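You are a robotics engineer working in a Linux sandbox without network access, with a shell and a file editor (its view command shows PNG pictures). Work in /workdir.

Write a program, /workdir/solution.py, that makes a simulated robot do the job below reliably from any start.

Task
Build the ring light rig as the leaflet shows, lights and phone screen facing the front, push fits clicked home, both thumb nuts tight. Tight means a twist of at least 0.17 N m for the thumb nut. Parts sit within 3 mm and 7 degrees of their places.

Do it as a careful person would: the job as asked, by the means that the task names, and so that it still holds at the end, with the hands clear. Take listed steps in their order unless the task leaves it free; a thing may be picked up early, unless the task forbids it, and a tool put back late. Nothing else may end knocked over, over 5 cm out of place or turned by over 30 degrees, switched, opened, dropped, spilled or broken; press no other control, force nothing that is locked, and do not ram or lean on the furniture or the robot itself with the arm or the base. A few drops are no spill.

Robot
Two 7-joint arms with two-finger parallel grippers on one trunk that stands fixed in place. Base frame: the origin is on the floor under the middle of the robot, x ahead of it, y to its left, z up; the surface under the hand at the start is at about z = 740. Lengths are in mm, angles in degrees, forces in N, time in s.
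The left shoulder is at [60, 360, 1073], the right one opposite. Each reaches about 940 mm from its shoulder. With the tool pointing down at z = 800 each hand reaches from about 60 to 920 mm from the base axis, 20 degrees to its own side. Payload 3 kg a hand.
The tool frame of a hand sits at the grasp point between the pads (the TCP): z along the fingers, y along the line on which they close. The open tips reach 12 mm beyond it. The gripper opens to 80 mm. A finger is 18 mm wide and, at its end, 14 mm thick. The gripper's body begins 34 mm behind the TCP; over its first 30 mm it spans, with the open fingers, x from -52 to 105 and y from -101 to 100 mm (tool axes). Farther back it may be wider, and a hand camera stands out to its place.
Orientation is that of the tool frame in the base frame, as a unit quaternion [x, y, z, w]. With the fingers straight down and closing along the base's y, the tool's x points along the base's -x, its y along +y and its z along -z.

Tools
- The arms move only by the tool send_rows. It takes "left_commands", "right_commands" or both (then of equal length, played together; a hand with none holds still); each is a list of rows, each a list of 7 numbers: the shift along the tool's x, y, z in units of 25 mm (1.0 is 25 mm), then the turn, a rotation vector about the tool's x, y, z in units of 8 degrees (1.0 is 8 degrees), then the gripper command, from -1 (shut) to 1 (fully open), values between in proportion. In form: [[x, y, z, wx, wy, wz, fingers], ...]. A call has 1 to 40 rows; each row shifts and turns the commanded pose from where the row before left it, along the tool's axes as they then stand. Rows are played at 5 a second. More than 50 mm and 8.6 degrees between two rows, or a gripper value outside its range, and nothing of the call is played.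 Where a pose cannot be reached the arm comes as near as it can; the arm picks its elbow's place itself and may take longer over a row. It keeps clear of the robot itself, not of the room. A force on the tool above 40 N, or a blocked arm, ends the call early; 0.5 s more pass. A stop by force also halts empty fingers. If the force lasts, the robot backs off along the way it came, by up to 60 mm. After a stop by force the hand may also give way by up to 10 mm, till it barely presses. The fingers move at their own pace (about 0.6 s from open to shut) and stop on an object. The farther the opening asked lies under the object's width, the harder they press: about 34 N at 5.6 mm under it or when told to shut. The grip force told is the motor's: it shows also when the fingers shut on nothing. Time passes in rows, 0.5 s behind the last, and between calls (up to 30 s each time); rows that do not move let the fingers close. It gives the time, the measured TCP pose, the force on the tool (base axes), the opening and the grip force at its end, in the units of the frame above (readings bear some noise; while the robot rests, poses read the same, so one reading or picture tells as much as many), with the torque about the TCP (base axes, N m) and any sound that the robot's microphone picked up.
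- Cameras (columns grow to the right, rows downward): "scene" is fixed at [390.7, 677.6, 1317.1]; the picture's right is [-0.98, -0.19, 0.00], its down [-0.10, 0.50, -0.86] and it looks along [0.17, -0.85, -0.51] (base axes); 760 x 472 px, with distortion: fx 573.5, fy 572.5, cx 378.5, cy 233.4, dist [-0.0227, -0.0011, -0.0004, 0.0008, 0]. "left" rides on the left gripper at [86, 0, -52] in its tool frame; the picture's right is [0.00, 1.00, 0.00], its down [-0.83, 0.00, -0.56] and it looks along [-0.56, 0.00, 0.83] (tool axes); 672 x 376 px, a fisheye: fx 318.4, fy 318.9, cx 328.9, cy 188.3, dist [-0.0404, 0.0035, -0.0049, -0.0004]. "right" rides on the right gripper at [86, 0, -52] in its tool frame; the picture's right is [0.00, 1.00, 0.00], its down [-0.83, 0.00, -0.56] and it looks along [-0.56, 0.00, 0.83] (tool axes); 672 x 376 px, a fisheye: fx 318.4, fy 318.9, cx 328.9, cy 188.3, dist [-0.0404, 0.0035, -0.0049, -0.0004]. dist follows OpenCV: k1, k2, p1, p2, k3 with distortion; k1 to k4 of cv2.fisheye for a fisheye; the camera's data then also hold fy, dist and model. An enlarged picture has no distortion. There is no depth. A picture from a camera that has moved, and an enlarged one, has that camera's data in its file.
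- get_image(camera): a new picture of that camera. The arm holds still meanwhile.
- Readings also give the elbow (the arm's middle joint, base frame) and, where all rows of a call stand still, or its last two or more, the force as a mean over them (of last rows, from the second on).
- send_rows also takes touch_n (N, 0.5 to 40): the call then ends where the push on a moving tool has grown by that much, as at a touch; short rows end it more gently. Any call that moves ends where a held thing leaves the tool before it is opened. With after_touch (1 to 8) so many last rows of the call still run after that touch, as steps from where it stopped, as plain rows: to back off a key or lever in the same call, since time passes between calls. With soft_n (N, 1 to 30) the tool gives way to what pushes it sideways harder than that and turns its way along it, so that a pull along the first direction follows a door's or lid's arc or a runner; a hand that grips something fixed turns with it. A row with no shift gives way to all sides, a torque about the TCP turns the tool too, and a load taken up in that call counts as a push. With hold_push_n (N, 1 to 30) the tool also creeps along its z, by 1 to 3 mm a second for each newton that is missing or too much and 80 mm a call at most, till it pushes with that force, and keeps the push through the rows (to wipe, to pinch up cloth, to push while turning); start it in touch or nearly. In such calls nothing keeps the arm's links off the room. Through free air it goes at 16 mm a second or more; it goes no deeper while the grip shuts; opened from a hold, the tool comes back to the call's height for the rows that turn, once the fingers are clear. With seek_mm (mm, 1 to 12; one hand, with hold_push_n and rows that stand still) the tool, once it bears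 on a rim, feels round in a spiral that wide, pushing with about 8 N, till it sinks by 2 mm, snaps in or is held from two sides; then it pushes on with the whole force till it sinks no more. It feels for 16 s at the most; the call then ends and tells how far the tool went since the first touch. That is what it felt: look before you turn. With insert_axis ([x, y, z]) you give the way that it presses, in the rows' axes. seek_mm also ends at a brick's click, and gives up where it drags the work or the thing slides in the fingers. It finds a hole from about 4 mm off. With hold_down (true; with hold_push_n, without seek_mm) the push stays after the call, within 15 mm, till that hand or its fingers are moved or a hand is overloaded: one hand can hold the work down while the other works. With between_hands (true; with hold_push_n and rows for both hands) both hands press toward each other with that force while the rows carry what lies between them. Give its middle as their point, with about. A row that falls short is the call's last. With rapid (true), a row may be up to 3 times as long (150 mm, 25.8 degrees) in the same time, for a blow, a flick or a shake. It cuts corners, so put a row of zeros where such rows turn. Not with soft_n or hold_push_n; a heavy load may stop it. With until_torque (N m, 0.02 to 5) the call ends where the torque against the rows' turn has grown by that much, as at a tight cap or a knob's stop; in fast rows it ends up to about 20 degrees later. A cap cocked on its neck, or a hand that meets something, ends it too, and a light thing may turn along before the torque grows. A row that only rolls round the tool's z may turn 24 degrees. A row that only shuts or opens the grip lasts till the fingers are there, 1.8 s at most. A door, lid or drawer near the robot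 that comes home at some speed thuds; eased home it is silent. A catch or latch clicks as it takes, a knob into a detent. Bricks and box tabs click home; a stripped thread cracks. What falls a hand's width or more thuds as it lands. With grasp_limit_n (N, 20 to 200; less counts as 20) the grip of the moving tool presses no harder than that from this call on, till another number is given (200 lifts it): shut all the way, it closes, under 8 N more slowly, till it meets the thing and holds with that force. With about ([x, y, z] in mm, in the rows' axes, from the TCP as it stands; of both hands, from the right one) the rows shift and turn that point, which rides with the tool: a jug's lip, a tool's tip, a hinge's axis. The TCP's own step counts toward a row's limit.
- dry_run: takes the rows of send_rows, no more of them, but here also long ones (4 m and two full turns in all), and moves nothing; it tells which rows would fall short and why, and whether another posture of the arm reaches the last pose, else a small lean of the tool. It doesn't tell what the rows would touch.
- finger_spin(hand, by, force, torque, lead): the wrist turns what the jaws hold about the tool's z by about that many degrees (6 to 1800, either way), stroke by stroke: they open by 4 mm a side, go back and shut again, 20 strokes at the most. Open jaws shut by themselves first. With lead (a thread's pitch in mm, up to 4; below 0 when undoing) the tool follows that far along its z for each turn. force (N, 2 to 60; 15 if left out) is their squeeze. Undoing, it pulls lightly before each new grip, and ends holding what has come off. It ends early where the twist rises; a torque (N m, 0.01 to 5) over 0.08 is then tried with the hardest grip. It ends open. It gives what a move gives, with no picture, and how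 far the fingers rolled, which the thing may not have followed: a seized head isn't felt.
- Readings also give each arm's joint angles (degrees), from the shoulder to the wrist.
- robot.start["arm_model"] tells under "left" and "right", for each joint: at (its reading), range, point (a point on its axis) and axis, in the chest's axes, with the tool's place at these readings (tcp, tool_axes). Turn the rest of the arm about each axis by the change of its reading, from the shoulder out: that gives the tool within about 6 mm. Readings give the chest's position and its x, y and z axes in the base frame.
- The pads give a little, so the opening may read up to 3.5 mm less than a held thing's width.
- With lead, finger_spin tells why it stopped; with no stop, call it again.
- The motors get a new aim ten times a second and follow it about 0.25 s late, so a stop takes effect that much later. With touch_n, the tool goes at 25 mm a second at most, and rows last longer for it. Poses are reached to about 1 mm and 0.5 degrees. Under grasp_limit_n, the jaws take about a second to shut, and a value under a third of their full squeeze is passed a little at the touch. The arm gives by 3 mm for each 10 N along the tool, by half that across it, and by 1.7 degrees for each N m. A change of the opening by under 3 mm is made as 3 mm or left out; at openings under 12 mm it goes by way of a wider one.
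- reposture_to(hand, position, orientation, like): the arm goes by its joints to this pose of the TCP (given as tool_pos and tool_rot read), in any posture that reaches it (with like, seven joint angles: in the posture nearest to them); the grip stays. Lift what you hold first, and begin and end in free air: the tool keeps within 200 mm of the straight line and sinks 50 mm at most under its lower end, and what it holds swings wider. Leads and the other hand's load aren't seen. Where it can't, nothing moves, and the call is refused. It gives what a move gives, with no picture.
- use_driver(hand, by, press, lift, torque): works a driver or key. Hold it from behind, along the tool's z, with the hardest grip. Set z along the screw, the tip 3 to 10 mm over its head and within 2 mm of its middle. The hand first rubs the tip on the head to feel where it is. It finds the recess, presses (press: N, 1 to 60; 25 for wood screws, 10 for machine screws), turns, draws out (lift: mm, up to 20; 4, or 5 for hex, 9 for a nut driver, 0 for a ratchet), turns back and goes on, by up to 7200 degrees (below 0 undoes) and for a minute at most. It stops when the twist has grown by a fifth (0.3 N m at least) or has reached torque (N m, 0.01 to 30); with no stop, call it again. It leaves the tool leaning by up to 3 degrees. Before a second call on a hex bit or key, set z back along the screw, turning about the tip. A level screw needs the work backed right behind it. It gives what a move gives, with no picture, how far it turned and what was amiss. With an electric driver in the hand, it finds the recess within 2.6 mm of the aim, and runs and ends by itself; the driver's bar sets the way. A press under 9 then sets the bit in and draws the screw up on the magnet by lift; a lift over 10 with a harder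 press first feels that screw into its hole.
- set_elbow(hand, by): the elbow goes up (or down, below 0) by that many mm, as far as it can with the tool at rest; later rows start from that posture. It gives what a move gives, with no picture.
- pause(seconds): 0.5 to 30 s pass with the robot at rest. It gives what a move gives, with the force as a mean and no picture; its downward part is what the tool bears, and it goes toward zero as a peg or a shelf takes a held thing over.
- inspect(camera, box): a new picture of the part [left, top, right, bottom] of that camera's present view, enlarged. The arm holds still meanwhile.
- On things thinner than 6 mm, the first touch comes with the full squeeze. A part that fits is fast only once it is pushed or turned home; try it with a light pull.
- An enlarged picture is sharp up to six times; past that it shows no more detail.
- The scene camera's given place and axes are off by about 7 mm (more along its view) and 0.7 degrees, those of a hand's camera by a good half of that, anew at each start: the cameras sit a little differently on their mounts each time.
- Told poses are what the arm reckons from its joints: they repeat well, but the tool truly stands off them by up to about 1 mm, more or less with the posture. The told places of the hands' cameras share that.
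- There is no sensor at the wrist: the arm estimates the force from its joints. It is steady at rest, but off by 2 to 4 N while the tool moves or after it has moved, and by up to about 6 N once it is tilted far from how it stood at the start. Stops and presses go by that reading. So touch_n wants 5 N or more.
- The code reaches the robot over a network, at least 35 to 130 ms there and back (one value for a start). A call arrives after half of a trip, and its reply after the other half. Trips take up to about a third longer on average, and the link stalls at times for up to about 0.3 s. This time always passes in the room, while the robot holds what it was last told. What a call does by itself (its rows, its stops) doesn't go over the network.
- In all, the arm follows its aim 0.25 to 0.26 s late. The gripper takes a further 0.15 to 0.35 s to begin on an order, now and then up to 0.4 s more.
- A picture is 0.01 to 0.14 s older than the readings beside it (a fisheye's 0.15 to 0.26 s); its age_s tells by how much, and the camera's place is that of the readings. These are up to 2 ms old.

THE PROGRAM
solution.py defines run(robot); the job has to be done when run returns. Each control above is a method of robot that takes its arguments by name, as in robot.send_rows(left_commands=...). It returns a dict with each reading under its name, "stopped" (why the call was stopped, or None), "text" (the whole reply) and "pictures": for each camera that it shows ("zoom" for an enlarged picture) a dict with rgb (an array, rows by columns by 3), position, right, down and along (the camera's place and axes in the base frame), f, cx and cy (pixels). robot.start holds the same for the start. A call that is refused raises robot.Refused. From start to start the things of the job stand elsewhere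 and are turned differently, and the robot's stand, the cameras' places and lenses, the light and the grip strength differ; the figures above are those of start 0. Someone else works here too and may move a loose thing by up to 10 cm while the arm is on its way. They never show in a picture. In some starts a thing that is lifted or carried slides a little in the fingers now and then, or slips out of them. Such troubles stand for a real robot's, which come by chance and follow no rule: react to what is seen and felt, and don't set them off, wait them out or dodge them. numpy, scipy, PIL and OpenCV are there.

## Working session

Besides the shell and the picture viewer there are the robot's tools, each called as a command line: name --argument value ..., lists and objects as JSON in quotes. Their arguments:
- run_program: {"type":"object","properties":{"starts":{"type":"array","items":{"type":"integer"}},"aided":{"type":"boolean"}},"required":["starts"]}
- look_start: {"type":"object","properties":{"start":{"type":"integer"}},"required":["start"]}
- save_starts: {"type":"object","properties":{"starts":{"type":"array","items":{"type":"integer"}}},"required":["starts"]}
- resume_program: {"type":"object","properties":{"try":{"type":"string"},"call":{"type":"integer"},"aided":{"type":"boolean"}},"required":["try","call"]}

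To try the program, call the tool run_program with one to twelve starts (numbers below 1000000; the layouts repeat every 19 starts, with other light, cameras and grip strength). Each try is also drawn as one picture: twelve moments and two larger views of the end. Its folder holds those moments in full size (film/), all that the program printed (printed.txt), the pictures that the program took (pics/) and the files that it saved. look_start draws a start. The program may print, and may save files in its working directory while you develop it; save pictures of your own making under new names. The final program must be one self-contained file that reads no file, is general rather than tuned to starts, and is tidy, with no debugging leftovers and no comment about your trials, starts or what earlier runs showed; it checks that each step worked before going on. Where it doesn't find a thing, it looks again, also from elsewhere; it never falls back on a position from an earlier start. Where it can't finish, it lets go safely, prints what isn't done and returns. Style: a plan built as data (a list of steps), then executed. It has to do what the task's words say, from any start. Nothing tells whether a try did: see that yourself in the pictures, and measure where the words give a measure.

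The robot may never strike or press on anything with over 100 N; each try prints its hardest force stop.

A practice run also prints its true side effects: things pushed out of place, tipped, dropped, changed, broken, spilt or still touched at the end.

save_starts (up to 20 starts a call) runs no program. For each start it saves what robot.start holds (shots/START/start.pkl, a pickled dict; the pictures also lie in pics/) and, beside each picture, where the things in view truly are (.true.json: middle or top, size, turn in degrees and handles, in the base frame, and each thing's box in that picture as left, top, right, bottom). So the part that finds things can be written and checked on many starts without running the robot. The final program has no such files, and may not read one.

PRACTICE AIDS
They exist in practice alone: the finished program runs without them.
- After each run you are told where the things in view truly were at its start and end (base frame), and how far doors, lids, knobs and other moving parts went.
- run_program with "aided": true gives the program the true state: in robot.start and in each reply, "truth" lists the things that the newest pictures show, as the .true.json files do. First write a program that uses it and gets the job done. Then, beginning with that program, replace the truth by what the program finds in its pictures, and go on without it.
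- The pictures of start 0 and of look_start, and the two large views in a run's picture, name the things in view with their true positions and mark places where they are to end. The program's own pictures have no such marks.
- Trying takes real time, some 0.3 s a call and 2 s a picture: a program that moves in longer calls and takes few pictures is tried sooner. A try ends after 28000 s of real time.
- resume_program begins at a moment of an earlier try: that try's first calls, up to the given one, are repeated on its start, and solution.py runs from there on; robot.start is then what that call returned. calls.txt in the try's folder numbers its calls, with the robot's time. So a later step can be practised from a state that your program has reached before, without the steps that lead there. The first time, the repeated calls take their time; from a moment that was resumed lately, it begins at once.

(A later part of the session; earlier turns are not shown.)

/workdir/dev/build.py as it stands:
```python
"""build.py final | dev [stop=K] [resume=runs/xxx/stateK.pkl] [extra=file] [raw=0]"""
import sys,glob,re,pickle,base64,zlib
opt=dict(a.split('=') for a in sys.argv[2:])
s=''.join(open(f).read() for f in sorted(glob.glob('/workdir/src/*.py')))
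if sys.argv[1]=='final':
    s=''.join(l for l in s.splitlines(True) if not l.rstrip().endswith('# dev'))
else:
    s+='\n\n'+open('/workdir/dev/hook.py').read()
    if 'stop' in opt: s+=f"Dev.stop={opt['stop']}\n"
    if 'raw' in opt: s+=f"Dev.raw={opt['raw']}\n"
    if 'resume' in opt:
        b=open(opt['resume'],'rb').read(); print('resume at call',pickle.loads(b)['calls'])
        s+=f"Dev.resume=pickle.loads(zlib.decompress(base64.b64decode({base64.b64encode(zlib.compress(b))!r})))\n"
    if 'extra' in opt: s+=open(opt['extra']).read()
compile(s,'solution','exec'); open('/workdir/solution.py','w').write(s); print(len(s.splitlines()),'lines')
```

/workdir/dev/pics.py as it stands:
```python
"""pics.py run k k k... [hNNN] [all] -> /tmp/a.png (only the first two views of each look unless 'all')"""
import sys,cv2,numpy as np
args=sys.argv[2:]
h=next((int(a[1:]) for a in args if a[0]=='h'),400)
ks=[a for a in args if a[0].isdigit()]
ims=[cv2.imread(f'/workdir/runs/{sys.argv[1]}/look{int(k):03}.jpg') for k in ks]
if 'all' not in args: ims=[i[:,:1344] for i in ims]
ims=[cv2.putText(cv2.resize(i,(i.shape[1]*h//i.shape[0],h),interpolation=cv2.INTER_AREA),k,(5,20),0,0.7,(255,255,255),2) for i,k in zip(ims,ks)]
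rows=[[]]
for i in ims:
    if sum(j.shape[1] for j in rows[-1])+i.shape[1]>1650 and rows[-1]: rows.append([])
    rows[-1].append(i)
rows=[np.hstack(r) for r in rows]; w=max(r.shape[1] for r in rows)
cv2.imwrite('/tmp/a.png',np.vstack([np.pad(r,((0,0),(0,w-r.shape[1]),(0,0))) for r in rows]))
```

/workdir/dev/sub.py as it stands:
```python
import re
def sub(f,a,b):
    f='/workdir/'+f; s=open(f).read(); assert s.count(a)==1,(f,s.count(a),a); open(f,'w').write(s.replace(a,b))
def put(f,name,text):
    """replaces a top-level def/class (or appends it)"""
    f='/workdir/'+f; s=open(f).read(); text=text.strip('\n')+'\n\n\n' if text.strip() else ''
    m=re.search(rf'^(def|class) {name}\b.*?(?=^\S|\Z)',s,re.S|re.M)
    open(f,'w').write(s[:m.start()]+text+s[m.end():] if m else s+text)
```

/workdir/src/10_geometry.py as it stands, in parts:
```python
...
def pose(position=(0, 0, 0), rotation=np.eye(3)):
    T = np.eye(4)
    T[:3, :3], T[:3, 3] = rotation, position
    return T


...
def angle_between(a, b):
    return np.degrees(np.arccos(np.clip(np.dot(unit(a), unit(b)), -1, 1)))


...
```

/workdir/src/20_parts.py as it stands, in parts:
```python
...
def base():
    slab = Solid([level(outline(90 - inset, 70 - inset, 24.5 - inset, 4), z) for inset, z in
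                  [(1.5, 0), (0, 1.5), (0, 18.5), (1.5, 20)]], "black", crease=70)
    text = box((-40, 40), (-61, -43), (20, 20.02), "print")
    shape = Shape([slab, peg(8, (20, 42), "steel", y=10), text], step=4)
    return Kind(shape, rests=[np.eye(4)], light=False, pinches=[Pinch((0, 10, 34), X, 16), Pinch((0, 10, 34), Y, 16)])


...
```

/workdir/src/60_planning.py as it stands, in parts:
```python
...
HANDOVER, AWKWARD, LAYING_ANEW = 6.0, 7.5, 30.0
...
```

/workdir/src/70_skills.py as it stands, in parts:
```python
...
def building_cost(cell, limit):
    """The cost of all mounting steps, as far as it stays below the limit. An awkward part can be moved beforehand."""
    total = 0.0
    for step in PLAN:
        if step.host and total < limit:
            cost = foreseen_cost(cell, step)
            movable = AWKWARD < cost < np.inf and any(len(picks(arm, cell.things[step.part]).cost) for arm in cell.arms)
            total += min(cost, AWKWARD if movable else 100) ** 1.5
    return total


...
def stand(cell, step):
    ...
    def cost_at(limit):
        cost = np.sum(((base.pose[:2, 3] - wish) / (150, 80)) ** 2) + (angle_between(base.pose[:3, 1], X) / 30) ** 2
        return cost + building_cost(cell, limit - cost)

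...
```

```bash
cd /workdir && cat > /tmp/ed.py <<'EOF'
from sub import *
f='src/70_skills.py'
sub(f,'''        cost = np.sum(((base.pose[:2, 3] - wish) / (150, 80)) ** 2) + (angle_between(base.pose[:3, 1], X) / 30) ** 2
''','''        ahead, aside = base.pose[:2, 3] - wish
        cost = (ahead / 150) ** 2 + (aside / 80) ** 2 + (aside / 190) ** 6 + (angle_between(base.pose[:3, 1], X) / 30) ** 2
''')
sub(f,'''total += min(cost, AWKWARD if movable else 100) ** 1.5''','''total += min(cost, AWKWARD - 1 if movable else 100) ** 1.5''')
EOF
PYTHONPATH=dev python3 /tmp/ed.py; python3 dev/build.py dev; export OMP_NUM_THREADS=1 OPENBLAS_NUM_THREADS=1; (python3 dev/mock.py 2 | uniq | cut -c1-400 | head -5) & python3 dev/mock.py 14 | uniq | cut -c1-400 | head -5 > /tmp/o2; wait; cat /tmp/o2; cat dev/ov.sh dev/tr.sh
```

```text
2347 lines
== 2 r 0.0 <base to 675,-240> r 0.6 <microp to 435,30> r 0.1 r 0.9 r 0.7 r 0.0 r 1.0 r 1.2 l 2.3 l 2.4 r 4.9 r 4.8 r 0.7 | calls 268 repostures 89 clock 662 cpu 185 base [ 675. -240.  -60.]
== 14 r 0.0 <base to 605,-310> r 0.2 r 1.1 r 0.8 r 0.0 r 1.4 r 1.3 r 2.4 r 3.8 r 4.5 r 4.3 r 1.5 | calls 270 repostures 99 clock 678 cpu 135 base [ 605. -310. -120.]
#!/bin/bash
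# ov.sh run : overview of a trace
grep -E "=====|PRINT|route|base at|HEARD (pop|thud)|REFUSED|sits|left the tool|force on the tool (is|was|rose)|blocked" /workdir/runs/$1/trace.txt | sed -E "s/ +/ /g; s/, / /g; s/\(cpu [0-9]+\)//; s/ t[0-9]+\]/]/" | grep -v "base at" | cut -c1-${2:-130}
#!/bin/bash
# tr.sh run from-pattern to-pattern [width]
grep -v -E "repost[^S]*$" /workdir/runs/$1/trace.txt | sed -E "s/\(z \[[^)]*\]( yaw [-0-9.]+ tilt [0-9]+)\)/\1/g; s/\{'touch_n': ([0-9.]+)\}/T\1/; s/ +/ /g; s/, / /g; s/send_r //; s/ \((left|right) hand\)//; s/vs truth/vs/g; s/ t[0-9]+\]/]/" | awk -v a="$2" -v b="$3" '$0~a{p=1} b!=""&&$0~b{p=0} p' | cut -c1-${4:-200}
```

run_program --starts '[4,6,8,10]' --aided true

```text
start 4: the program ran to its end; ended at 1554 s after 911 calls; force stops 0; side effects: none; picture: runs/027_start4/film.png
truly, at the start (base frame, mm): weighted base middle [790.0, -125.0, 761.0], turned -53.0 degrees; cross bar middle [862.0, 161.0, 756.0], turned 66.0 degrees; microphone holder middle [686.0, 77.0, 756.0], turned -5.0 degrees; fill light middle [646.0, 215.0, 766.0], turned -107.0 degrees; pink phone middle [892.0, -324.0, 823.0], turned -77.0 degrees; square column middle [726.0, -287.0, 802.0], turned -80.0 degrees; thumb nut middle [577.0, -108.0, 748.0], turned -80.0 degrees; thumb nut middle [627.0, -257.0, 748.0], turned 15.0 degrees; microphone middle [568.0, 155.0, 751.0], turned 36.0 degrees; foam windshield middle [582.0, 48.0, 758.0], turned -155.0 degrees; ring light middle [837.0, -510.0, 752.0], turned -80.0 degrees; phone cradle middle [563.0, -478.0, 753.0], turned -108.0 degrees
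truly, at the end (base frame, mm): weighted base middle [716.0, -81.0, 761.0], turned -106.0 degrees; cross bar middle [702.0, -77.0, 865.0], turned -106.0 degrees; microphone holder middle [752.0, 12.0, 878.0], turned -107.0 degrees; fill light middle [696.0, -183.0, 888.0], turned -106.0 degrees; pink phone middle [674.0, -68.0, 959.0], turned -105.0 degrees; square column middle [725.0, -83.0, 822.0], turned -106.0 degrees; thumb nut middle [705.0, -151.0, 876.0], turned -56.0 degrees; thumb nut middle [744.0, -16.0, 876.0], turned 3.0 degrees; microphone middle [759.0, 36.0, 904.0], turned 75.0 degrees; foam windshield middle [759.0, 36.0, 936.0], turned 76.0 degrees; ring light middle [725.0, -83.0, 955.0], turned -106.0 degrees; phone cradle middle [675.0, -69.0, 889.0], turned 75.0 degrees
microphone holder: the microphone holder slipped out of the fingers
A look is left out: the right arm was stopped: stopped (left hand): the held thing left the tool; the commanded pose is now the measured one
foam windshield: the foam windshield does not go onto the microphone
foam windshield: the foam windshield does not go onto the microphone
The rig is built.

start 6: the program ran to its end; ended at 438 s after 242 calls; force stops 0; side effects: none; picture: runs/027_start6/film.png
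truly, at the start (base frame, mm): weighted base middle [511.0, -158.0, 761.0], turned 79.0 degrees; cross bar middle [690.0, 64.0, 756.0], turned 89.0 degrees; microphone holder middle [463.0, 141.0, 756.0], turned 7.0 degrees; fill light middle [363.0, 167.0, 766.0], turned -99.0 degrees; pink phone middle [592.0, -354.0, 823.0], turned -95.0 degrees; square column middle [492.0, -310.0, 802.0], turned -69.0 degrees; thumb nut middle [346.0, -192.0, 748.0], turned 120.0 degrees; thumb nut middle [346.0, -266.0, 748.0], turned 35.0 degrees; microphone middle [361.0, -59.0, 751.0], turned -145.0 degrees; foam windshield middle [556.0, 23.0, 758.0], turned 168.0 degrees; ring light middle [567.0, -500.0, 752.0], turned -90.0 degrees; phone cradle middle [396.0, -432.0, 753.0], turned 122.0 degrees; phone rest middle [592.0, -354.0, 755.0], turned -95.0 degrees
truly, at the end (base frame, mm): weighted base middle [571.0, -175.0, 761.0], turned -120.0 degrees; cross bar middle [559.0, -168.0, 866.0], turned -119.0 degrees; microphone holder middle [448.0, 91.0, 756.0], turned -10.0 degrees; fill light middle [363.0, 167.0, 766.0], turned -99.0 degrees; pink phone middle [592.0, -354.0, 823.0], turned -95.0 degrees; square column middle [580.0, -180.0, 822.0], turned -30.0 degrees; thumb nut middle [346.0, -192.0, 748.0], turned 120.0 degrees; thumb nut middle [346.0, -266.0, 748.0], turned 35.0 degrees; microphone middle [361.0, -59.0, 751.0], turned -145.0 degrees; foam windshield middle [556.0, 23.0, 758.0], turned 168.0 degrees; ring light middle [567.0, -500.0, 752.0], turned -90.0 degrees; phone cradle middle [396.0, -432.0, 753.0], turned 122.0 degrees; phone rest middle [592.0, -354.0, 755.0], turned -95.0 degrees
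microphone holder: the microphone holder cannot be made out in the fingers
microphone holder: the microphone holder cannot be made out in the fingers
microphone holder: the microphone holder cannot be made out in the fingers
microphone holder: the microphone holder cannot be made out in the fingers
microphone holder: the microphone holder cannot be made out in the fingers
Not done: microphone holder, fill light, first thumb nut, second thumb nut, microphone, foam windshield, ring light, phone cradle, phone

start 8: the program ran to its end; ended at 1565 s after 958 calls; force stops 0; side effects: none; picture: runs/027_start8/film.png
truly, at the start (base frame, mm): weighted base middle [736.0, -107.0, 761.0], turned 4.0 degrees; cross bar middle [740.0, 171.0, 756.0], turned -91.0 degrees; microphone holder middle [564.0, -215.0, 756.0], turned -110.0 degrees; fill light middle [479.0, 213.0, 766.0], turned -49.0 degrees; pink phone middle [698.0, -334.0, 823.0], turned -112.0 degrees; square column middle [444.0, -226.0, 802.0], turned -52.0 degrees; thumb nut middle [524.0, -113.0, 748.0], turned -35.0 degrees; thumb nut middle [460.0, -107.0, 748.0], turned -73.0 degrees; microphone middle [527.0, 120.0, 751.0], turned -43.0 degrees; foam windshield middle [522.0, -8.0, 758.0], turned 142.0 degrees; ring light middle [696.0, -502.0, 752.0], turned -95.0 degrees; phone cradle middle [522.0, -315.0, 753.0], turned 172.0 degrees; phone rest middle [698.0, -334.0, 755.0], turned -112.0 degrees
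truly, at the end (base frame, mm): weighted base middle [765.0, -105.0, 761.0], turned -76.0 degrees; cross bar middle [751.0, -108.0, 866.0], turned -76.0 degrees; microphone holder middle [750.0, -5.0, 878.0], turned -76.0 degrees; fill light middle [800.0, -203.0, 888.0], turned -76.0 degrees; pink phone middle [698.0, -334.0, 823.0], turned -112.0 degrees; square column middle [774.0, -102.0, 822.0], turned 14.0 degrees; thumb nut middle [792.0, -170.0, 876.0], turned -29.0 degrees; thumb nut middle [757.0, -34.0, 876.0], turned -125.0 degrees; microphone middle [744.0, 19.0, 904.0], turned -165.0 degrees; foam windshield middle [569.0, -6.0, 758.0], turned -180.0 degrees; ring light middle [696.0, -502.0, 752.0], turned -95.0 degrees; phone cradle middle [522.0, -315.0, 753.0], turned 172.0 degrees
second thumb nut: the second thumb nut slipped out of the fingers
A look is left out: the right arm was stopped: stopped (right hand): the held thing left the tool; the commanded pose is now the measured one
second thumb nut: the second thumb nut slipped out of the fingers
A look is left out: the right arm was stopped: stopped (right hand): the held thing left the tool; the commanded pose is now the measured one
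foam windshield: the foam windshield does not go onto the microphone
foam windshield: the foam windshield does not go onto the microphone
foam windshield: the foam windshield does not go onto the microphone
foam windshield: the foam windshield does not go onto the microphone
foam windshield: the foam windshield does not go onto the microphone
Not done: foam windshield, ring light, phone cradle, phone

start 10: the program ran to its end; ended at 1657 s after 934 calls; force stops 0; side effects: none; picture: runs/027_start10/film.png
truly, at the start (base frame, mm): weighted base middle [677.0, -278.0, 761.0], turned -90.0 degrees; cross bar middle [799.0, 16.0, 756.0], turned -81.0 degrees; microphone holder middle [620.0, -94.0, 756.0], turned 50.0 degrees; fill light middle [534.0, 22.0, 766.0], turned -65.0 degrees; pink phone middle [717.0, -441.0, 823.0], turned -82.0 degrees; square column middle [535.0, -501.0, 802.0], turned -105.0 degrees; thumb nut middle [560.0, -278.0, 748.0], turned 145.0 degrees; thumb nut middle [509.0, -351.0, 748.0], turned -68.0 degrees; microphone middle [827.0, -316.0, 751.0], turned 87.0 degrees; foam windshield middle [584.0, 131.0, 758.0], turned -138.0 degrees; ring light middle [653.0, -662.0, 752.0], turned -71.0 degrees; phone cradle middle [625.0, -439.0, 753.0], turned 99.0 degrees; phone rest middle [717.0, -441.0, 755.0], turned -82.0 degrees
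truly, at the end (base frame, mm): weighted base middle [696.0, -201.0, 761.0], turned -121.0 degrees; cross bar middle [683.0, -194.0, 865.0], turned -121.0 degrees; microphone holder middle [754.0, -120.0, 878.0], turned -121.0 degrees; fill light middle [650.0, -296.0, 888.0], turned -121.0 degrees; pink phone middle [659.0, -179.0, 959.0], turned -118.0 degrees; square column middle [704.0, -206.0, 822.0], turned -31.0 degrees; thumb nut middle [668.0, -266.0, 876.0], turned 78.0 degrees; thumb nut middle [739.0, -146.0, 876.0], turned -55.0 degrees; microphone middle [767.0, -99.0, 904.0], turned 122.0 degrees; foam windshield middle [767.0, -98.0, 936.0], turned -180.0 degrees; ring light middle [704.0, -206.0, 955.0], turned -121.0 degrees; phone cradle middle [659.0, -180.0, 889.0], turned 62.0 degrees
the fingers shut to 33 mm and did not find the foam windshield
the fingers shut to 31 mm and did not find the foam windshield
foam windshield: the foam windshield does not go onto the microphone
foam windshield: the foam windshield does not go onto the microphone
foam windshield: the foam windshield sits askew
foam windshield: the foam windshield cannot be made out in the fingers
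The rig is built.
```

```bash
cd /workdir; dev/tr.sh 027_start4 "step 10" "step 11" 210 | head -90
```

```text
[479] ===== step 10 foam windshield (cpu 159)
[479] route left 1.8 grasp [ 0. 0. 22.] [ 0. 0.9 -0.5] w38
[482] l 1 -> [612.8 60.5 819.8] F[4.2 -2.2 0.5] M[0.14 0.33 0.2] w54.1/0
[484] #39 locate: foam windshield [581.7 49.6 758.8] vs [-0.3 1.6 0.8] yaw -155.0 tilt 88
[485] l 4 T8.0 -> [581.4 49.7 758.7] F[3.5 -1.3 -1.4] M[0.22 0.49 0.31] w54.1/0
[486] l 1 -> [581.0 49.7 758.9] F[3.4 -1.3 -1.0] M[0.21 0.43 0.24] w38.0/0
[487] l 1 -> [580.9 49.7 758.9] F[3.4 -1.2 -1.0] M[0.23 0.43 0.25] w34.3/1 STOP row 1: the held thing left the tool
[488] l 4 -> [580.6 49.8 798.9] F[0.7 0.2 -2.6] M[-0.1 0.21 0.26] w34.3/1
[496] #40 fit [0.7 0.54] [0.7 0.73]: foam windshield [760.1 37.8 991.5] vs [1.1 0.8 0.5] yaw 74.0 tilt 2; microphone [760.1 37. 903.7] vs [ 0.1 1. -0.3] yaw 75.0 tilt 0
[496] foam windshield off [ 0.6 -0.1 55.3 2.4 -1.1 -0. ]
[497] l 3 T8.0 -> [759.9 37.1 967.5] F[3.1 0.8 0.9] M[0.1 0.05 0.2] w34.3/1
[499] l 1 T8.0 -> [760.0 37.2 967.7] F[2.9 0.8 0.8] M[0.1 0.07 0.24] w34.3/0
[504] #41 fit [0.65 0.52] [0.65 0.73]: foam windshield [760.3 37.3 968. ] vs [0.3 0.3 0. ] yaw 74.0 tilt 0; microphone [760. 37. 903.6] vs [ 0. 1. -0.4] yaw 75.0 tilt 0
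[504] foam windshield off [-0.2 -0.7 31.9 -0.2 0.1 -0. ]
[505] l 1 T8.0 -> [758.6 36.0 963.9] F[3.8 -0.6 0.1] M[0.21 0.13 0.17] w34.3/1
[507] l 1 T8.0 -> [759.4 37.1 963.8] F[3.2 -0.1 0.6] M[0.24 0.06 0.21] w34.3/0
[509] l 9 T8.0 -> [759.9 37.0 952.4] F[4.2 -3.6 2.3] M[0.45 0.07 0.13] w34.3/0
[514] #42 fit [0.63 0.52] [0.65 0.77]: foam windshield [760.5 37.4 953.1] vs [0.5 0.4 0.1] yaw 74.0 tilt 8; microphone [760.6 39.1 898.6] vs [ 0.6 1.1 -0.4] yaw 75.0 tilt 2
[514] lowered [ -0.1 -0.1 22.2 -10.3 -0.7 0. ]
[515] l 3 -> [760.1 36.8 971.8] F[6.2 -2.3 -1.1] M[0.08 0.33 -0.23] w34.3/1
[520] #43 fit [0.64 0.52] [0.65 0.75]: foam windshield [760.5 37.2 972.7] vs [ 0.5 1.2 -0.3] yaw 74.0 tilt 1; microphone [760. 37. 903.6] vs [ 1. 1. -0.4] yaw 75.0 tilt 0
[520] foam windshield off [-0.3 -1.2 36.5 -1.4 -0.4 0. ]
[521] l 1 T8.0 -> [759.5 36.2 967.3] F[3.9 -1.7 0.6] M[0.29 0.07 0.12] w34.3/1
[526] #44 fit [0.66 0.52] [0.66 0.71]: foam windshield [760. 36.7 968.3] vs [0. 0.7 0.3] yaw 74.0 tilt 0; microphone [760. 37. 903.6] vs [ 1. 1. -0.4] yaw 75.0 tilt 0
[526] foam windshield off [-0.2 0.1 32.2 -0. 0.2 0. ]
[527] l 1 T8.0 -> [759.6 36.3 963.8] F[5.0 -1.3 0.9] M[0.32 0.14 0.07] w34.3/1
[529] l 1 T8.0 -> [759.3 34.4 963.8] F[3.1 -2.6 -1.2] M[0.17 0.17 0.18] w34.3/0
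[531] l 1 T8.0 -> [759.7 35.6 963.7] F[2.5 -2.3 -0.5] M[0.21 0.07 0.23] w34.3/1
[533] l 9 T8.0 -> [759.9 35.9 951.7] F[4.5 -3.5 -0.5] M[0.29 0.2 0.02] w34.3/0
[538] #45 fit [0.62 0.52] [0.65 0.77]: foam windshield [760.6 36.3 953. ] vs [ 0.6 0.3 -0. ] yaw 74.0 tilt 7; microphone [760.7 39. 898.7] vs [ 0.7 1. -0.3] yaw 75.0 tilt 2
[538] lowered [ -0.1 1. 22. -10. -1.3 0. ]
[539] l 3 -> [759.8 35.6 971.7] F[2.7 -2.9 -0.6] M[0.08 0.03 0.04] w34.3/0
[544] #46 fit [0.65 0.52] [0.66 0.76]: foam windshield [760.2 36.1 972.7] vs [ 0.2 1.1 -0.3] yaw 74.0 tilt 3; microphone [759.9 37.2 903.5] vs [ 0.9 1.2 -0.5] yaw 75.0 tilt 0
[544] foam windshield off [-0.3 -0.7 36.7 -3.5 -0.7 -0. ]
[545] l 2 T8.0 -> [759.6 35.6 966.9] F[3.7 -2.4 -0.3] M[0.09 0.2 0.11] w34.3/1
[547] l 1 T8.0 -> [758.9 36.4 966.3] F[1.7 -3.9 -0.4] M[0.14 0.09 0.25] w34.3/1
[552] #47 fit [0.65 0.52] [0.65 0.72]: foam windshield [759.5 36.7 967.6] vs [0.5 0.7 0.6] yaw 75.0 tilt 0; microphone [760.1 37. 903.8] vs [ 1.1 1. -0.2] yaw 75.0 tilt 0
[552] foam windshield off [ 0.5 0.3 31.2 0. -0.3 0. ]
[553] l 1 T8.0 -> [759.2 36.9 963.2] F[2.0 -2.5 -2.5] M[-0.07 0.09 0.29] w34.3/1
[555] l 1 T8.0 -> [759.3 38.1 963.6] F[4.4 -2.1 -1.0] M[-0.02 0.14 0.05] w34.3/1
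[557] l 9 T8.0 -> [758.6 37.6 950.6] F[1.4 -1.2 0.4] M[0.18 -0.07 0.41] w34.3/0
[562] #48 fit [0.67 0.53] [0.69 0.77]: foam windshield [759.2 38.5 952.4] vs [0.2 0.5 0.4] yaw 75.0 tilt 7; microphone [760. 39.6 897.9] vs [ 1. 0.6 -0.1] yaw 75.0 tilt 3
[562] lowered [ 0.1 -0.2 22.2 -9.9 0.9 -0. ]
[563] l 3 -> [758.9 38.2 971.6] F[3.7 -1.1 -0.7] M[0.03 0.11 0.05] w34.3/0
[568] #49 fit [0.63 0.53] [0.63 0.76]: foam windshield [759.5 38.7 973.4] vs [0.5 0.7 0.4] yaw 75.0 tilt 3; microphone [759.5 37.1 903.8] vs [ 0.5 1.1 -0.2] yaw 75.0 tilt 0
[568] foam windshield off [ 0.1 -0.7 37.1 2.7 0.6 -0. ]
[569] l 1 T8.0 -> [760.2 36.9 966.4] F[2.9 -3.4 -0.9] M[0.1 0.0 0.13] w34.3/1
[571] l 1 T8.0 -> [758.5 37.0 965.7] F[3.5 -2.8 -1.5] M[0.03 0.08 0.07] w34.3/1
[576] #50 fit [0.66 0.52] [0.66 0.71]: foam windshield [759. 37.1 967.5] vs [0. 1.1 0.5] yaw 75.0 tilt 0; microphone [759.5 37.2 903.7] vs [ 0.5 1.2 -0.3] yaw 75.0 tilt 0
[576] foam windshield off [ 0.6 -0. 31.3 0. -0.3 0. ]
[577] l 1 T8.0 -> [758.6 36.8 962.9] F[2.0 -0.6 0.1] M[0.15 -0.03 0.25] w34.3/1
[579] l 9 T8.0 -> [759.0 36.2 950.7] F[3.8 -2.2 0.9] M[0.18 0.1 0.24] w34.3/0
[584] #51 fit [0.66 0.52] [0.67 0.77]: foam windshield [759.4 37. 953. ] vs [ 0.4 1. -0. ] yaw 75.0 tilt 8; microphone [760. 39.3 898.6] vs [ 1. 1.3 -0.4] yaw 75.0 tilt 2
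[584] lowered [ -0. 0.3 22.1 -10.8 -0. 0. ]
[585] l 3 -> [759.1 37.1 969.8] F[3.4 -2.9 0.2] M[0.19 0.11 0.05] w34.3/0
[585] PRINT foam windshield: the foam windshield does not go onto the microphone
[592] #52 fit [0.7 0.54] [0.71 0.72]: foam windshield [759.7 37.5 991.9] vs [ 0.7 0.5 -0.1] yaw 75.0 tilt 6; microphone [759.4 37.4 903.8] vs [ 0.4 1.4 -0.2] yaw 75.0 tilt 0
[592] foam windshield off [-0.2 2.1 55.8 6.2 -0.1 -0. ]
[593] l 3 T8.0 -> [758.8 36.3 966.4] F[3.6 -3.5 0.7] M[0.21 0.16 0.08] w34.3/0
[595] l 1 T8.0 -> [758.6 36.3 965.3] F[4.7 -2.9 -0.8] M[0.06 0.2 0.03] w34.3/1
[600] #53 fit [0.66 0.53] [0.66 0.72]: foam windshield [759.2 37. 967.7] vs [ 0.2 1. -0.3] yaw 76.0 tilt 0; microphone [759.4 37.7 903.7] vs [ 0.4 1.7 -0.3] yaw 75.0 tilt 0
[600] foam windshield off [-0. 0.6 31.5 0.2 -0.1 0. ]
[601] l 1 T8.0 -> [759.1 37.4 962.9] F[4.5 -2.2 0.5] M[0.2 0.15 -0.02] w34.3/0
[603] l 9 T8.0 -> [759.4 36.7 950.3] F[4.5 -1.1 0.7] M[0.22 0.16 0.14] w34.3/1
[608] #54 fit [0.64 0.53] [0.65 0.73]: foam windshield [759.9 38.2 952.9] vs [ 0.9 1.2 -0.1] yaw 76.0 tilt 8; microphone [760.3 39.8 898.4] vs [0.3 1.8 0.4] yaw 75.0 tilt 3
[608] lowered [ -0.1 -0. 22.3 -10.5 0.1 0. ]
[609] l 3 -> [758.9 38.1 969.8] F[4.5 -1.6 -0.4] M[0.04 0.14 -0.12] w34.3/0
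[614] #55 fit [0.66 0.53] [0.67 0.74]: foam windshield [759.3 38.3 972.3] vs [0.3 1.3 0.3] yaw 76.0 tilt 0; microphone [759.8 37.4 903.8] vs [ 0.8 1.4 -0.2] yaw 75.0 tilt 0
[614] foam windshield off [ 0.8 -1. 36. -0.2 -0.2 0. ]
[615] l 1 T8.0 -> [758.9 36.7 966.6] F[1.9 -3.4 -0.1] M[0.17 -0.01 0.15] w34.3/1
[617] l 1 T8.0 -> [759.6 35.5 964.9] F[1.3 -2.3 -0.9] M[0.03 -0.01 0.28] w34.3/0
[622] #56 fit [0.65 0.53] [0.66 0.72]: foam windshield [760. 36. 967.9] vs [ 1. 1. -0.1] yaw 76.0 tilt 0; microphone [759.7 37.3 903.7] vs [ 0.7 1.3 -0.3] yaw 75.0 tilt 0
[622] foam windshield off [-0.7 0.9 31.7 -0. 0.2 0. ]
[623] l 1 T8.0 -> [759.2 37.2 962.0] F[2.9 -1.6 -1.3] M[-0.01 0.09 0.16] w34.3/0
[625] l 1 T8.0 -> [759.8 36.4 962.1] F[1.3 -1.0 -0.8] M[0.0 -0.01 0.34] w34.3/1
[627] l 9 T8.0 -> [760.3 36.0 949.1] F[2.2 -1.8 1.7] M[0.26 -0.01 0.21] w34.3/1
[632] #57 fit [0.41 0.53] [0.61 0.78]: foam windshield [760.7 37. 952.7] vs [0.7 1. 0.7] yaw 76.0 tilt 9; microphone [760.9 39.5 898.2] vs [0.9 1.5 0.2] yaw 75.0 tilt 3
[632] lowered [ -0.2 0.5 22.2 -11.2 -0.7 0. ]
[633] l 3 -> [759.7 36.7 970.0] F[5.4 -1.9 0.2] M[0.19 0.12 -0.16] w34.3/0
[638] #58 fit [0.65 0.53] [0.66 0.7 ]: foam windshield [760.1 36.7 973.1] vs [0.1 0.7 0.1] yaw 76.0 tilt 3; microphone [760.3 37.4 903.7] vs [ 0.3 1.4 -0.3] yaw 75.0 tilt 0
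[638] foam windshield off [ 0.4 -0.6 36.9 -2.7 -1.2 0. ]
[639] l 1 T8.0 -> [760.0 36.2 965.6] F[3.2 -3.0 0.3] M[0.21 -0.09 0.17] w34.3/1
[641] l 1 T8.0 -> [759.3 37.0 964.4] F[3.6 -1.7 -0.4] M[0.06 0.01 0.14] w34.3/0
[646] #59 fit [0.63 0.54] [0.63 0.74]: foam windshield [759.7 37.6 967.7] vs [ 0.7 0.6 -0.3] yaw 76.0 tilt 0; microphone [760.3 37.2 903.7] vs [ 0.3 1.2 -0.3] yaw 75.0 tilt 0
[646] foam windshield off [ 0.6 -0.3 31.5 0.2 0.1 0. ]
[647] l 1 T8.0 -> [760.2 36.4 962.2] F[3.1 -1.8 -0.4] M[0.07 0.1 0.16] w34.3/0
[649] l 1 T8.0 -> [760.4 36.5 961.2] F[3.4 -1.6 -0.2] M[0.09 0.12 0.11] w34.3/0
[651] l 1 T8.0 -> [758.9 37.2 960.9] F[4.2 -1.4 -1.6] M[0.01 0.18 0.0] w34.3/0
[653] l 1 T8.0 -> [759.6 38.1 961.1] F[3.4 -1.8 1.1] M[0.24 0.08 0.04] w34.3/0
[655] l 9 T8.0 -> [760.1 38.4 949.9] F[4.3 -2.2 1.6] M[0.21 0.06 0.09] w34.3/0
```

```bash
cd /workdir; grep -n -A14 "^def foam\|^def microphone" src/20_parts.py; for r in 027_start4 027_start10 027_start8; do echo $r; dev/tr.sh $r "step 10" "step 11" 210 | grep -E "lowered|PRINT|sits|route|HEARD" | cut -c1-150; done
```

```text
--
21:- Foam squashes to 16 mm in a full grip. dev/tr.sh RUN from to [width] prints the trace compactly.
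121:def microphone():
122-    shape = Shape([lathe([(9.7, 0), (10.9, 1.2), (10.9, 46)], "black", crease=60),
123-                   lathe([(10.9, 46), (10.9, 68), (8.5, 71)], "steel", crease=70)])
124-    return Kind(shape, turns=12, pinches=[
125-        Pinch((0, 0, 52), X, 22), Pinch((0, 0, 43), X, 22, 0.1), Pinch((0, 0, 15), X, 22, 0.5),
126-        Pinch((0, 0, 35.5), Z, 71, 2)])
127-
128-
129:def foam():
130-    shape = Shape([lathe([(18.9, 0), (18.9, 26), (18.2, 34), (15, 40), (10.5, 44), (4, 46)], "yellow", crease=70)],
131-                  [round_mark(13, 0, -1)])
132-    return Kind(shape, turns=12, soft=True, pinches=[Pinch((0, 0, 22), X, 38), Pinch((0, 0, 14), X, 38, 0.3)])
133-
134-
135-def ring_light():
136-    def band(n, layers):
137-        spokes = circle(1, n)
138-        pieces = [np.array([a * 53.2, a * 79.3, b * 79.3, b * 53.2]) + (0, 105.7) for a, b in zip(spokes, np.roll(spokes, 1, 0))]
139-        return [Solid([upright(piece, y) for y in ys], colour) for piece in pieces for ys, colour in layers]
140-
141-    stem = box((-12, 12), (-12, 12), (0, 32), "black")
142-    shape = Shape([stem] + band(32, [((-4, 12), "black"), ((-12, -4), "white")]), [square_mark(8.4, 0, -1)], step=4)
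143-    pinches = []
027_start4
[479] route left 1.8 grasp [ 0. 0. 22.] [ 0. 0.9 -0.5] w38
[514] lowered [ -0.1 -0.1 22.2 -10.3 -0.7 0. ]
[538] lowered [ -0.1 1. 22. -10. -1.3 0. ]
[562] lowered [ 0.1 -0.2 22.2 -9.9 0.9 -0. ]
[584] lowered [ -0. 0.3 22.1 -10.8 -0. 0. ]
[585] PRINT foam windshield: the foam windshield does not go onto the microphone
[608] lowered [ -0.1 -0. 22.3 -10.5 0.1 0. ]
[632] lowered [ -0.2 0.5 22.2 -11.2 -0.7 0. ]
[660] lowered [-0.1 0.1 22.3 -7. 0.4 -0. ]
[682] lowered [ -0. -0. 22.3 -10.7 0.2 0. ]
[683] PRINT foam windshield: the foam windshield does not go onto the microphone
[705] lowered [ -0.1 -0. 22.3 -10.2 -0.3 0. ]
[733] lowered [-0.2 1.1 22. -9.1 0.1 0. ]
[755] lowered [-0. -0.6 17. -2.9 1.7 -0. ]
[762] foam windshield sits [ 0.4 -0.4 1.3 -0.6 -0.5 0. ]
[769] l 24 T16 -> [759.7 40.6 964.6] F[2.7 1.5 2.2] M[-0.02 0.12 0.22] w0.0/30 HEARD snap STOP row 13: touch
[776] foam windshield sits [ 0.9 0.7 0.2 -0.2 -0.4 0. ]
027_start10
[451] route left 1.4 grasp [ 0. 0. 22.] [ 0. 0.7 -0.7] w38
[464] PRINT the fingers shut to 33 mm and did not find the foam windshield
[466] route left 1.8 grasp [ 0. 0. 22.] [ 0. -0.9 -0.5] w38
[475] PRINT the fingers shut to 31 mm and did not find the foam windshield
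[477] route left 2.1 grasp [ 0. 3. 24.] [ 0. -0.9 -0.5] w38
[510] lowered [-1.9 0.5 22.7 -8.7 -1.8 0. ]
[536] lowered [-3.2 1.6 22.4 -8.7 -2.8 0. ]
[560] lowered [-1.4 0.4 22.8 -5.8 -1.3 -0. ]
[580] lowered [ -1.5 0.5 22.8 -10.2 -2. 0. ]
[581] PRINT foam windshield: the foam windshield does not go onto the microphone
[603] lowered [ -1.8 0.9 22.7 -10.7 -2. 0. ]
[627] lowered [-1.8 1.2 22.6 -9.9 -3.5 0. ]
[651] lowered [-1.5 0.5 22.8 -6.2 -1.3 -0. ]
[671] lowered [-1.4 0.5 22.8 -9.6 -2. 0. ]
[672] PRINT foam windshield: the foam windshield does not go onto the microphone
[694] lowered [-1.3 0.4 22.8 -9.3 -2.1 0. ]
[718] lowered [ -1.2 0.2 18.3 -10.6 0.5 0. ]
[725] foam windshield sits [ -1.2 -0.1 18. -14.4 2.2 0. ]
[725] PRINT foam windshield: the foam windshield sits askew
[725] route right 0.4 grasp [ 0. 0. 22.] [ 0. -0. -1.] w38
[743] PRINT foam windshield: the foam windshield cannot be made out in the fingers
[752] route right 0.0 grasp [ 0. 0. 22.] [ 0. -0. -1.] w38
[781] lowered [-0.3 -0.1 16.9 0.1 0.5 0. ]
[788] foam windshield sits [-0.5 0.3 2. 0.8 -0.1 0. ]
[794] r 24 T16 -> [770.3 -98.4 966.1] F[2.5 1.7 2.0] M[0.13 -0.17 -0.21] w0.0/29 HEARD snap STOP row 14: touch
[801] foam windshield sits [-0.1 0. 0.5 0.3 -0.3 -0. ]
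027_start8
[481] route right 1.5 grasp [ 0. 0. 22.] [ 0. 0.7 -0.7] w38
[511] lowered [ 0.5 0. 22.4 0.7 5.2 0. ]
[533] lowered [ 0.4 0.4 22.4 -0.3 2.6 -0. ]
[555] lowered [ 0.7 -0.9 22.8 -0.1 2.8 0. ]
[577] lowered [ 0.3 -0.3 22.4 -0.1 1.5 0. ]
[578] PRINT foam windshield: the foam windshield does not go onto the microphone
[599] lowered [ 0.4 -0.4 22.4 0. 2.3 0. ]
[623] lowered [ 0.4 -0.1 22.5 -0. 2.7 0. ]
[649] lowered [ 0.7 -0.4 22.9 0.1 3.4 -0. ]
[673] lowered [ 0.4 -0. 22.4 0.3 2.2 0. ]
[674] PRINT foam windshield: the foam windshield does not go onto the microphone
[694] lowered [ 0.3 -0.4 22.3 0.1 2.7 -0. ]
[720] lowered [ 0.4 0.1 22.4 0.1 2.5 0. ]
[746] lowered [ 1.7 -0. 24.1 0. 3.8 -0. ]
[766] lowered [ 0.4 -0.1 22.3 0.1 2. -0. ]
[767] PRINT foam windshield: the foam windshield does not go onto the microphone
[787] lowered [ 0.3 -0.4 22.3 -0.1 2.1 0. ]
[809] lowered [ 0.3 -0.1 22.2 0.8 2.6 -0. ]
[831] lowered [ 2. -0. 24.4 0.4 4.1 -0. ]
[855] lowered [ 0.3 0.2 22.3 -0.1 1.8 0. ]
[856] PRINT foam windshield: the foam windshield does not go onto the microphone
[878] lowered [ 0.3 -0.3 22.4 0.2 2.7 0. ]
[902] lowered [ 0.4 0.4 22.4 0.3 2.7 0. ]
[924] lowered [ 2.1 -0.2 24.5 -0.1 4.4 0. ]
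[946] lowered [ 0.4 -0.2 22.3 -0.1 2. 0. ]
[947] PRINT foam windshield: the foam windshield does not go onto the microphone
[958] PRINT Not done: foam windshield ring light phone cradle phone
```

```bash
cd /workdir && python3 dev/pics.py 027_start4 41 42 h400
```

```text
(no output)
```

View /tmp/a.png

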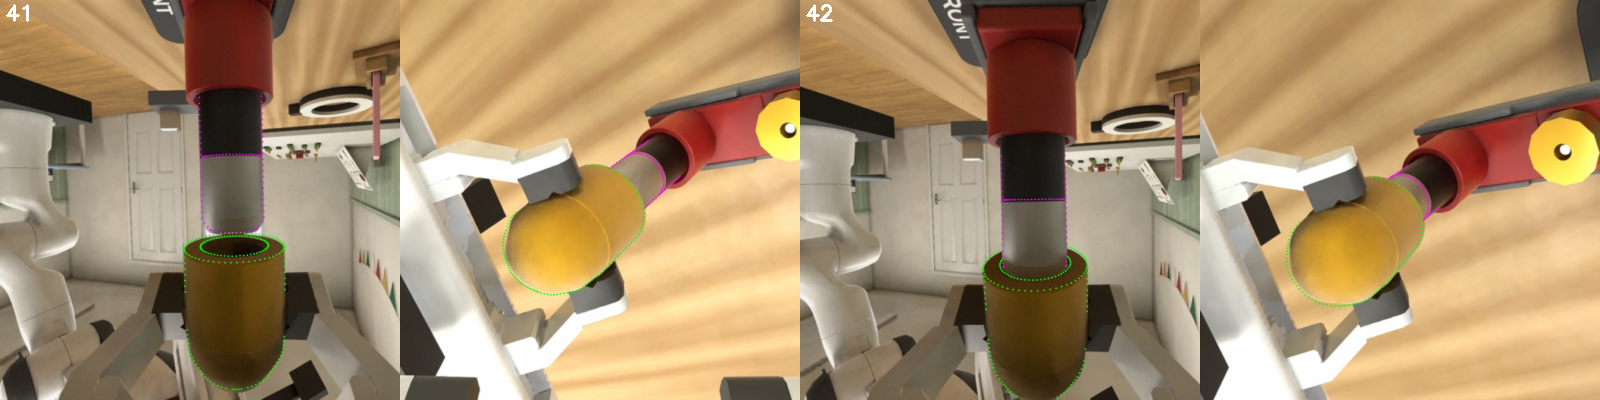

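```bash
cd /workdir && dev/tr.sh 027_start10 "step 10" "step 11" 210 | head -36; grep -E "^(45[89]|46[0-3])" runs/027_start10/calls.txt | cut -c1-200
```

```text
[451] ===== step 10 foam windshield (cpu 167)
[451] route left 1.4 grasp [ 0. 0. 22.] [ 0. 0.7 -0.7] w38
[457] l 1 -> [621.8 158.4 807.9] F[-0.8 -1.8 -0.6] M[0.37 0.03 0.15] w53.5/0
[459] #38 locate: foam windshield [584.4 131.3 758.8] vs [0.4 0.3 0.8] yaw -138.0 tilt 88
[460] l 4 T8.0 -> [583.8 130.6 759.3] F[0.4 0.4 -0.9] M[0.11 0.16 0.27] w53.5/0
[461] l 1 -> [583.9 130.6 759.2] F[0.4 0.5 -0.8] M[0.12 0.16 0.27] w37.7/0
[462] l 1 -> [583.8 130.6 759.2] F[0.4 0.4 -0.8] M[0.13 0.16 0.26] w32.6/1 STOP row 1: the held thing left the tool
[463] l 1 -> [583.9 130.6 759.2] F[0.5 0.4 -0.8] M[0.12 0.16 0.26] w53.5/0
[464] l 3 -> [621.3 158.8 808.3] F[-0.3 -1.1 -0.4] M[0.34 -0.18 -0.03] w53.5/0
[464] PRINT the fingers shut to 33 mm and did not find the foam windshield
[466] #39 locate: foam windshield [584.2 131.5 758.8] vs [0.2 0.5 0.8] yaw -138.0 tilt 88
[466] route left 1.8 grasp [ 0. 0. 22.] [ 0. -0.9 -0.5] w38
[468] l 1 -> [609.5 154.8 819.5] F[0.2 -1.4 -0.2] M[0.36 0.01 -0.1] w53.5/0
[470] #40 locate: foam windshield [583.9 131.2 758.8] vs [-0.1 0.2 0.8] yaw -138.0 tilt 88
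[471] l 4 T8.0 -> [583.2 129.5 758.8] F[-1.0 0.1 1.4] M[-0.05 -0.13 0.3] w53.5/0
[472] l 1 -> [582.7 130.3 758.9] F[-1.1 -2.3 1.6] M[0.16 -0.19 0.22] w37.7/0
[473] l 1 -> [582.7 130.3 758.9] F[-1.0 -2.2 1.5] M[0.15 -0.17 0.21] w31.2/2 STOP row 1: the held thing left the tool
[474] l 1 -> [582.7 130.3 758.9] F[-0.8 -2.2 1.6] M[0.16 -0.16 0.21] w54.0/0
[475] l 3 -> [609.6 154.2 819.3] F[-1.5 0.9 0.1] M[0.06 -0.23 0.27] w54.0/0
[475] PRINT the fingers shut to 31 mm and did not find the foam windshield
[477] #41 locate: foam windshield [583.4 131.5 758.8] vs [-0.6 0.5 0.8] yaw -138.0 tilt 88
[477] route left 2.1 grasp [ 0. 3. 24.] [ 0. -0.9 -0.5] w38
[480] l 1 -> [609.9 155.9 822.3] F[-0.9 1.4 1.0] M[0.09 -0.12 -0.01] w54.0/0
[482] #42 locate: foam windshield [583.3 130.1 758.8] vs [-0.7 -0.9 0.8] yaw -138.0 tilt 88
[483] l 4 T8.0 -> [583.5 129.7 761.9] F[-1.0 -0.3 -0.6] M[0.06 -0.1 0.08] w54.0/0
[484] l 1 -> [583.4 129.9 761.8] F[0.1 -1.7 1.4] M[0.3 -0.17 -0.02] w38.2/0
[485] l 1 -> [583.5 130.0 761.9] F[0.3 -1.8 1.6] M[0.3 -0.15 -0.02] w34.3/1 STOP row 1: the held thing left the tool
[486] l 4 -> [583.0 130.1 801.7] F[-0.2 -0.3 -0.4] M[0.1 -0.02 0.01] w34.3/0
[494] #43 fit [0.71 0.55] [0.72 0.67]: foam windshield [ 769.2 -100.1 993.6] vs [ 0.2 -0.1 0.6] yaw -150.0 tilt 2; microphone [768.6 -99.3 903.9] vs [ 0.6 -0.3 -0.1] yaw 122.0 tilt 0
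[494] foam windshield off [-1.1 -1.3 57.2 -2.3 -0.1 0. ]
[495] l 4 T8.0 -> [765.2 -100.0 967.3] F[-4.2 2.7 2.0] M[-0.23 -0.09 0.08] w34.3/0
[500] #44 fit [0.7 0.56] [0.72 0.69]: foam windshield [767.8 -99.4 968.5] vs [-0.2 -0.4 0.5] yaw -151.0 tilt 1; microphone [768.5 -99.5 903.9] vs [ 0.5 -0.5 -0.1] yaw 122.0 tilt 0
[500] foam windshield off [ 0.5 0.3 32.1 -0.4 -0.3 -0. ]
[501] l 1 T8.0 -> [766.4 -99.4 964.0] F[-4.6 3.2 1.9] M[-0.26 -0.24 -0.14] w34.3/1
[503] l 1 T8.0 -> [765.6 -101.0 964.2] F[-3.0 2.6 1.9] M[-0.17 0.02 -0.03] w34.3/0
[505] l 9 T8.0 -> [765.9 -99.9 951.7] F[-2.6 2.2 3.4] M[-0.17 0.07 -0.02] w34.3/1
458 1097.3 s pause
459 1097.3 s inspect
460 1101.0 s send_rows
461 1102.2 s send_rows
462 1103.4 s send_rows
463 1104.6 s send_rows
```

```bash
cd /workdir && dev/tr.sh 027_start6 "step 5" "step 6" 230 | head -36
```

```text
[118] ===== step 5 microphone holder (cpu 147)
[118] route right 0.8 grasp [-56. 0. 25.] [ 0. 0. -1.] w30
[123] r 1 -> [438.1 137.5 835.1] F[0.3 0.4 0.2] M[0.19 -0.06 0.15] w46.1/0
[125] #13 locate: microphone holder NONE
[126] #14 search: microphone holder [545.9 113.2 756. ] vs [-7.1 13.2 0. ] yaw 13.0 tilt 0
[126] route left 0.7 grasp [-56. 0. 25.] [ 0. 0. -1.] w30
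[130] l 1 -> [529.4 94.0 835.1] F[0.8 1.0 -0.8] M[-0.24 0.21 0.0] w47.7/0
[132] #15 locate: microphone holder [546.8 113.3 756. ] vs [-6.2 13.3 0. ] yaw 13.0 tilt 0
[133] l 4 T8.0 -> [528.6 95.1 765.6] F[1.3 0.1 -0.3] M[-0.11 0.26 0.07] w47.7/0
[134] l 1 -> [528.5 95.1 765.6] F[1.2 0.0 -0.5] M[-0.11 0.28 0.08] w29.4/37
[135] l 4 -> [528.4 95.6 805.0] F[1.6 -0.6 -1.7] M[0.03 0.34 -0.24] w29.4/37
[143] #16 fit [0.28 0.64] [0.28 0.68]: microphone holder [630.9 -92.3 927. ] vs [ 8.9 -11.3 -0. ] yaw -151.0 tilt 0; cross bar [ 559.4 -168.5 865.8] vs [ 0.4 -0.5 -0.2] yaw -119.0 tilt 0
[143] #17 fit [0.28 0.64] [0.28 0.68]: microphone holder [630.8 -92.3 927. ] vs [ 8.8 -11.3 -0. ] yaw -151.0 tilt 0; cross bar [ 559.4 -168.5 865.8] vs [ 0.4 -0.5 -0.2] yaw -119.0 tilt 0
[143] PRINT microphone holder: the microphone holder cannot be made out in the fingers
[146] l 4 T8.0 -> [424.4 95.1 775.6] F[1.6 0.1 0.3] M[-0.07 0.28 0.06] w29.4/38
[147] l 14 T8.0 -> [424.4 95.1 765.6] F[0.9 -0.3 0.6] M[-0.08 0.12 0.03] w29.4/36 STOP row 10: touch
[148] l 1 -> [424.3 95.2 765.5] F[0.9 -0.2 -0.1] M[-0.1 0.12 0.04] w43.5/0
[149] l 5 -> [423.9 95.7 825.5] F[1.7 0.4 -1.7] M[-0.21 0.19 -0.15] w43.5/0
[151] #18 locate: microphone holder [450.6 94.3 756. ] vs [ 5.6 12.3 0. ] yaw -32.0 tilt 0
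[151] route left 0.7 grasp [-56. 0. 25.] [ 0. 0. -1.] w30
[153] l 1 -> [425.4 95.9 834.8] F[0.6 0.2 -2.0] M[-0.01 0.07 -0.17] w46.7/0
[155] #19 locate: microphone holder [450.3 93.5 756. ] vs [ 5.3 11.5 0. ] yaw -32.0 tilt 0
[156] l 4 T8.0 -> [424.8 94.4 765.9] F[0.8 -0.4 0.6] M[-0.05 0.15 -0.03] w46.7/0
[157] l 1 -> [424.7 94.5 765.5] F[0.8 -0.2 -0.1] M[-0.04 0.12 -0.01] w29.8/37
[158] l 5 -> [424.8 94.7 805.5] F[1.7 0.0 -2.1] M[-0.15 0.23 -0.09] w29.8/38
[165] #20 fit [0.27 0.63] [0.27 0.67]: microphone holder [630.3 -92.6 927.1] vs [ 9.3 -9.6 0.1] yaw -148.0 tilt 0; cross bar [ 559.3 -168.5 865.8] vs [ 0.3 -0.5 -0.2] yaw -119.0 tilt 0
[165] #21 fit [0.27 0.63] [0.27 0.67]: microphone holder [630.3 -92.6 927.1] vs [ 9.3 -9.6 0.1] yaw -148.0 tilt 0; cross bar [ 559.3 -168.5 865.8] vs [ 0.3 -0.5 -0.2] yaw -119.0 tilt 0
[165] PRINT microphone holder: the microphone holder cannot be made out in the fingers
[168] l 4 T8.0 -> [424.7 94.3 775.6] F[0.6 -0.3 -0.4] M[-0.09 0.09 -0.03] w29.8/37
[169] l 14 T8.0 -> [424.1 94.2 765.4] F[1.5 -0.7 0.7] M[-0.13 0.2 -0.02] w29.8/37 STOP row 10: touch
[170] l 1 -> [424.1 94.2 765.4] F[1.4 -0.4 0.2] M[-0.14 0.21 -0.01] w43.8/0
[171] l 5 -> [424.2 94.6 824.9] F[1.0 -1.1 -1.3] M[0.09 0.21 -0.09] w43.8/0
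[173] #22 locate: microphone holder [449.9 93.1 756. ] vs [ 3.9 11.1 0. ] yaw -28.0 tilt 0
[173] route left 0.7 grasp [-56. 0. 25.] [ 0. 0. -1.] w30
[175] l 1 -> [424.5 94.6 835.3] F[0.5 0.0 -1.1] M[-0.07 0.18 -0.1] w46.7/0
[177] #23 locate: microphone holder [449.9 92.1 756. ] vs [ 3.9 10.1 0. ] yaw -28.0 tilt 0
```

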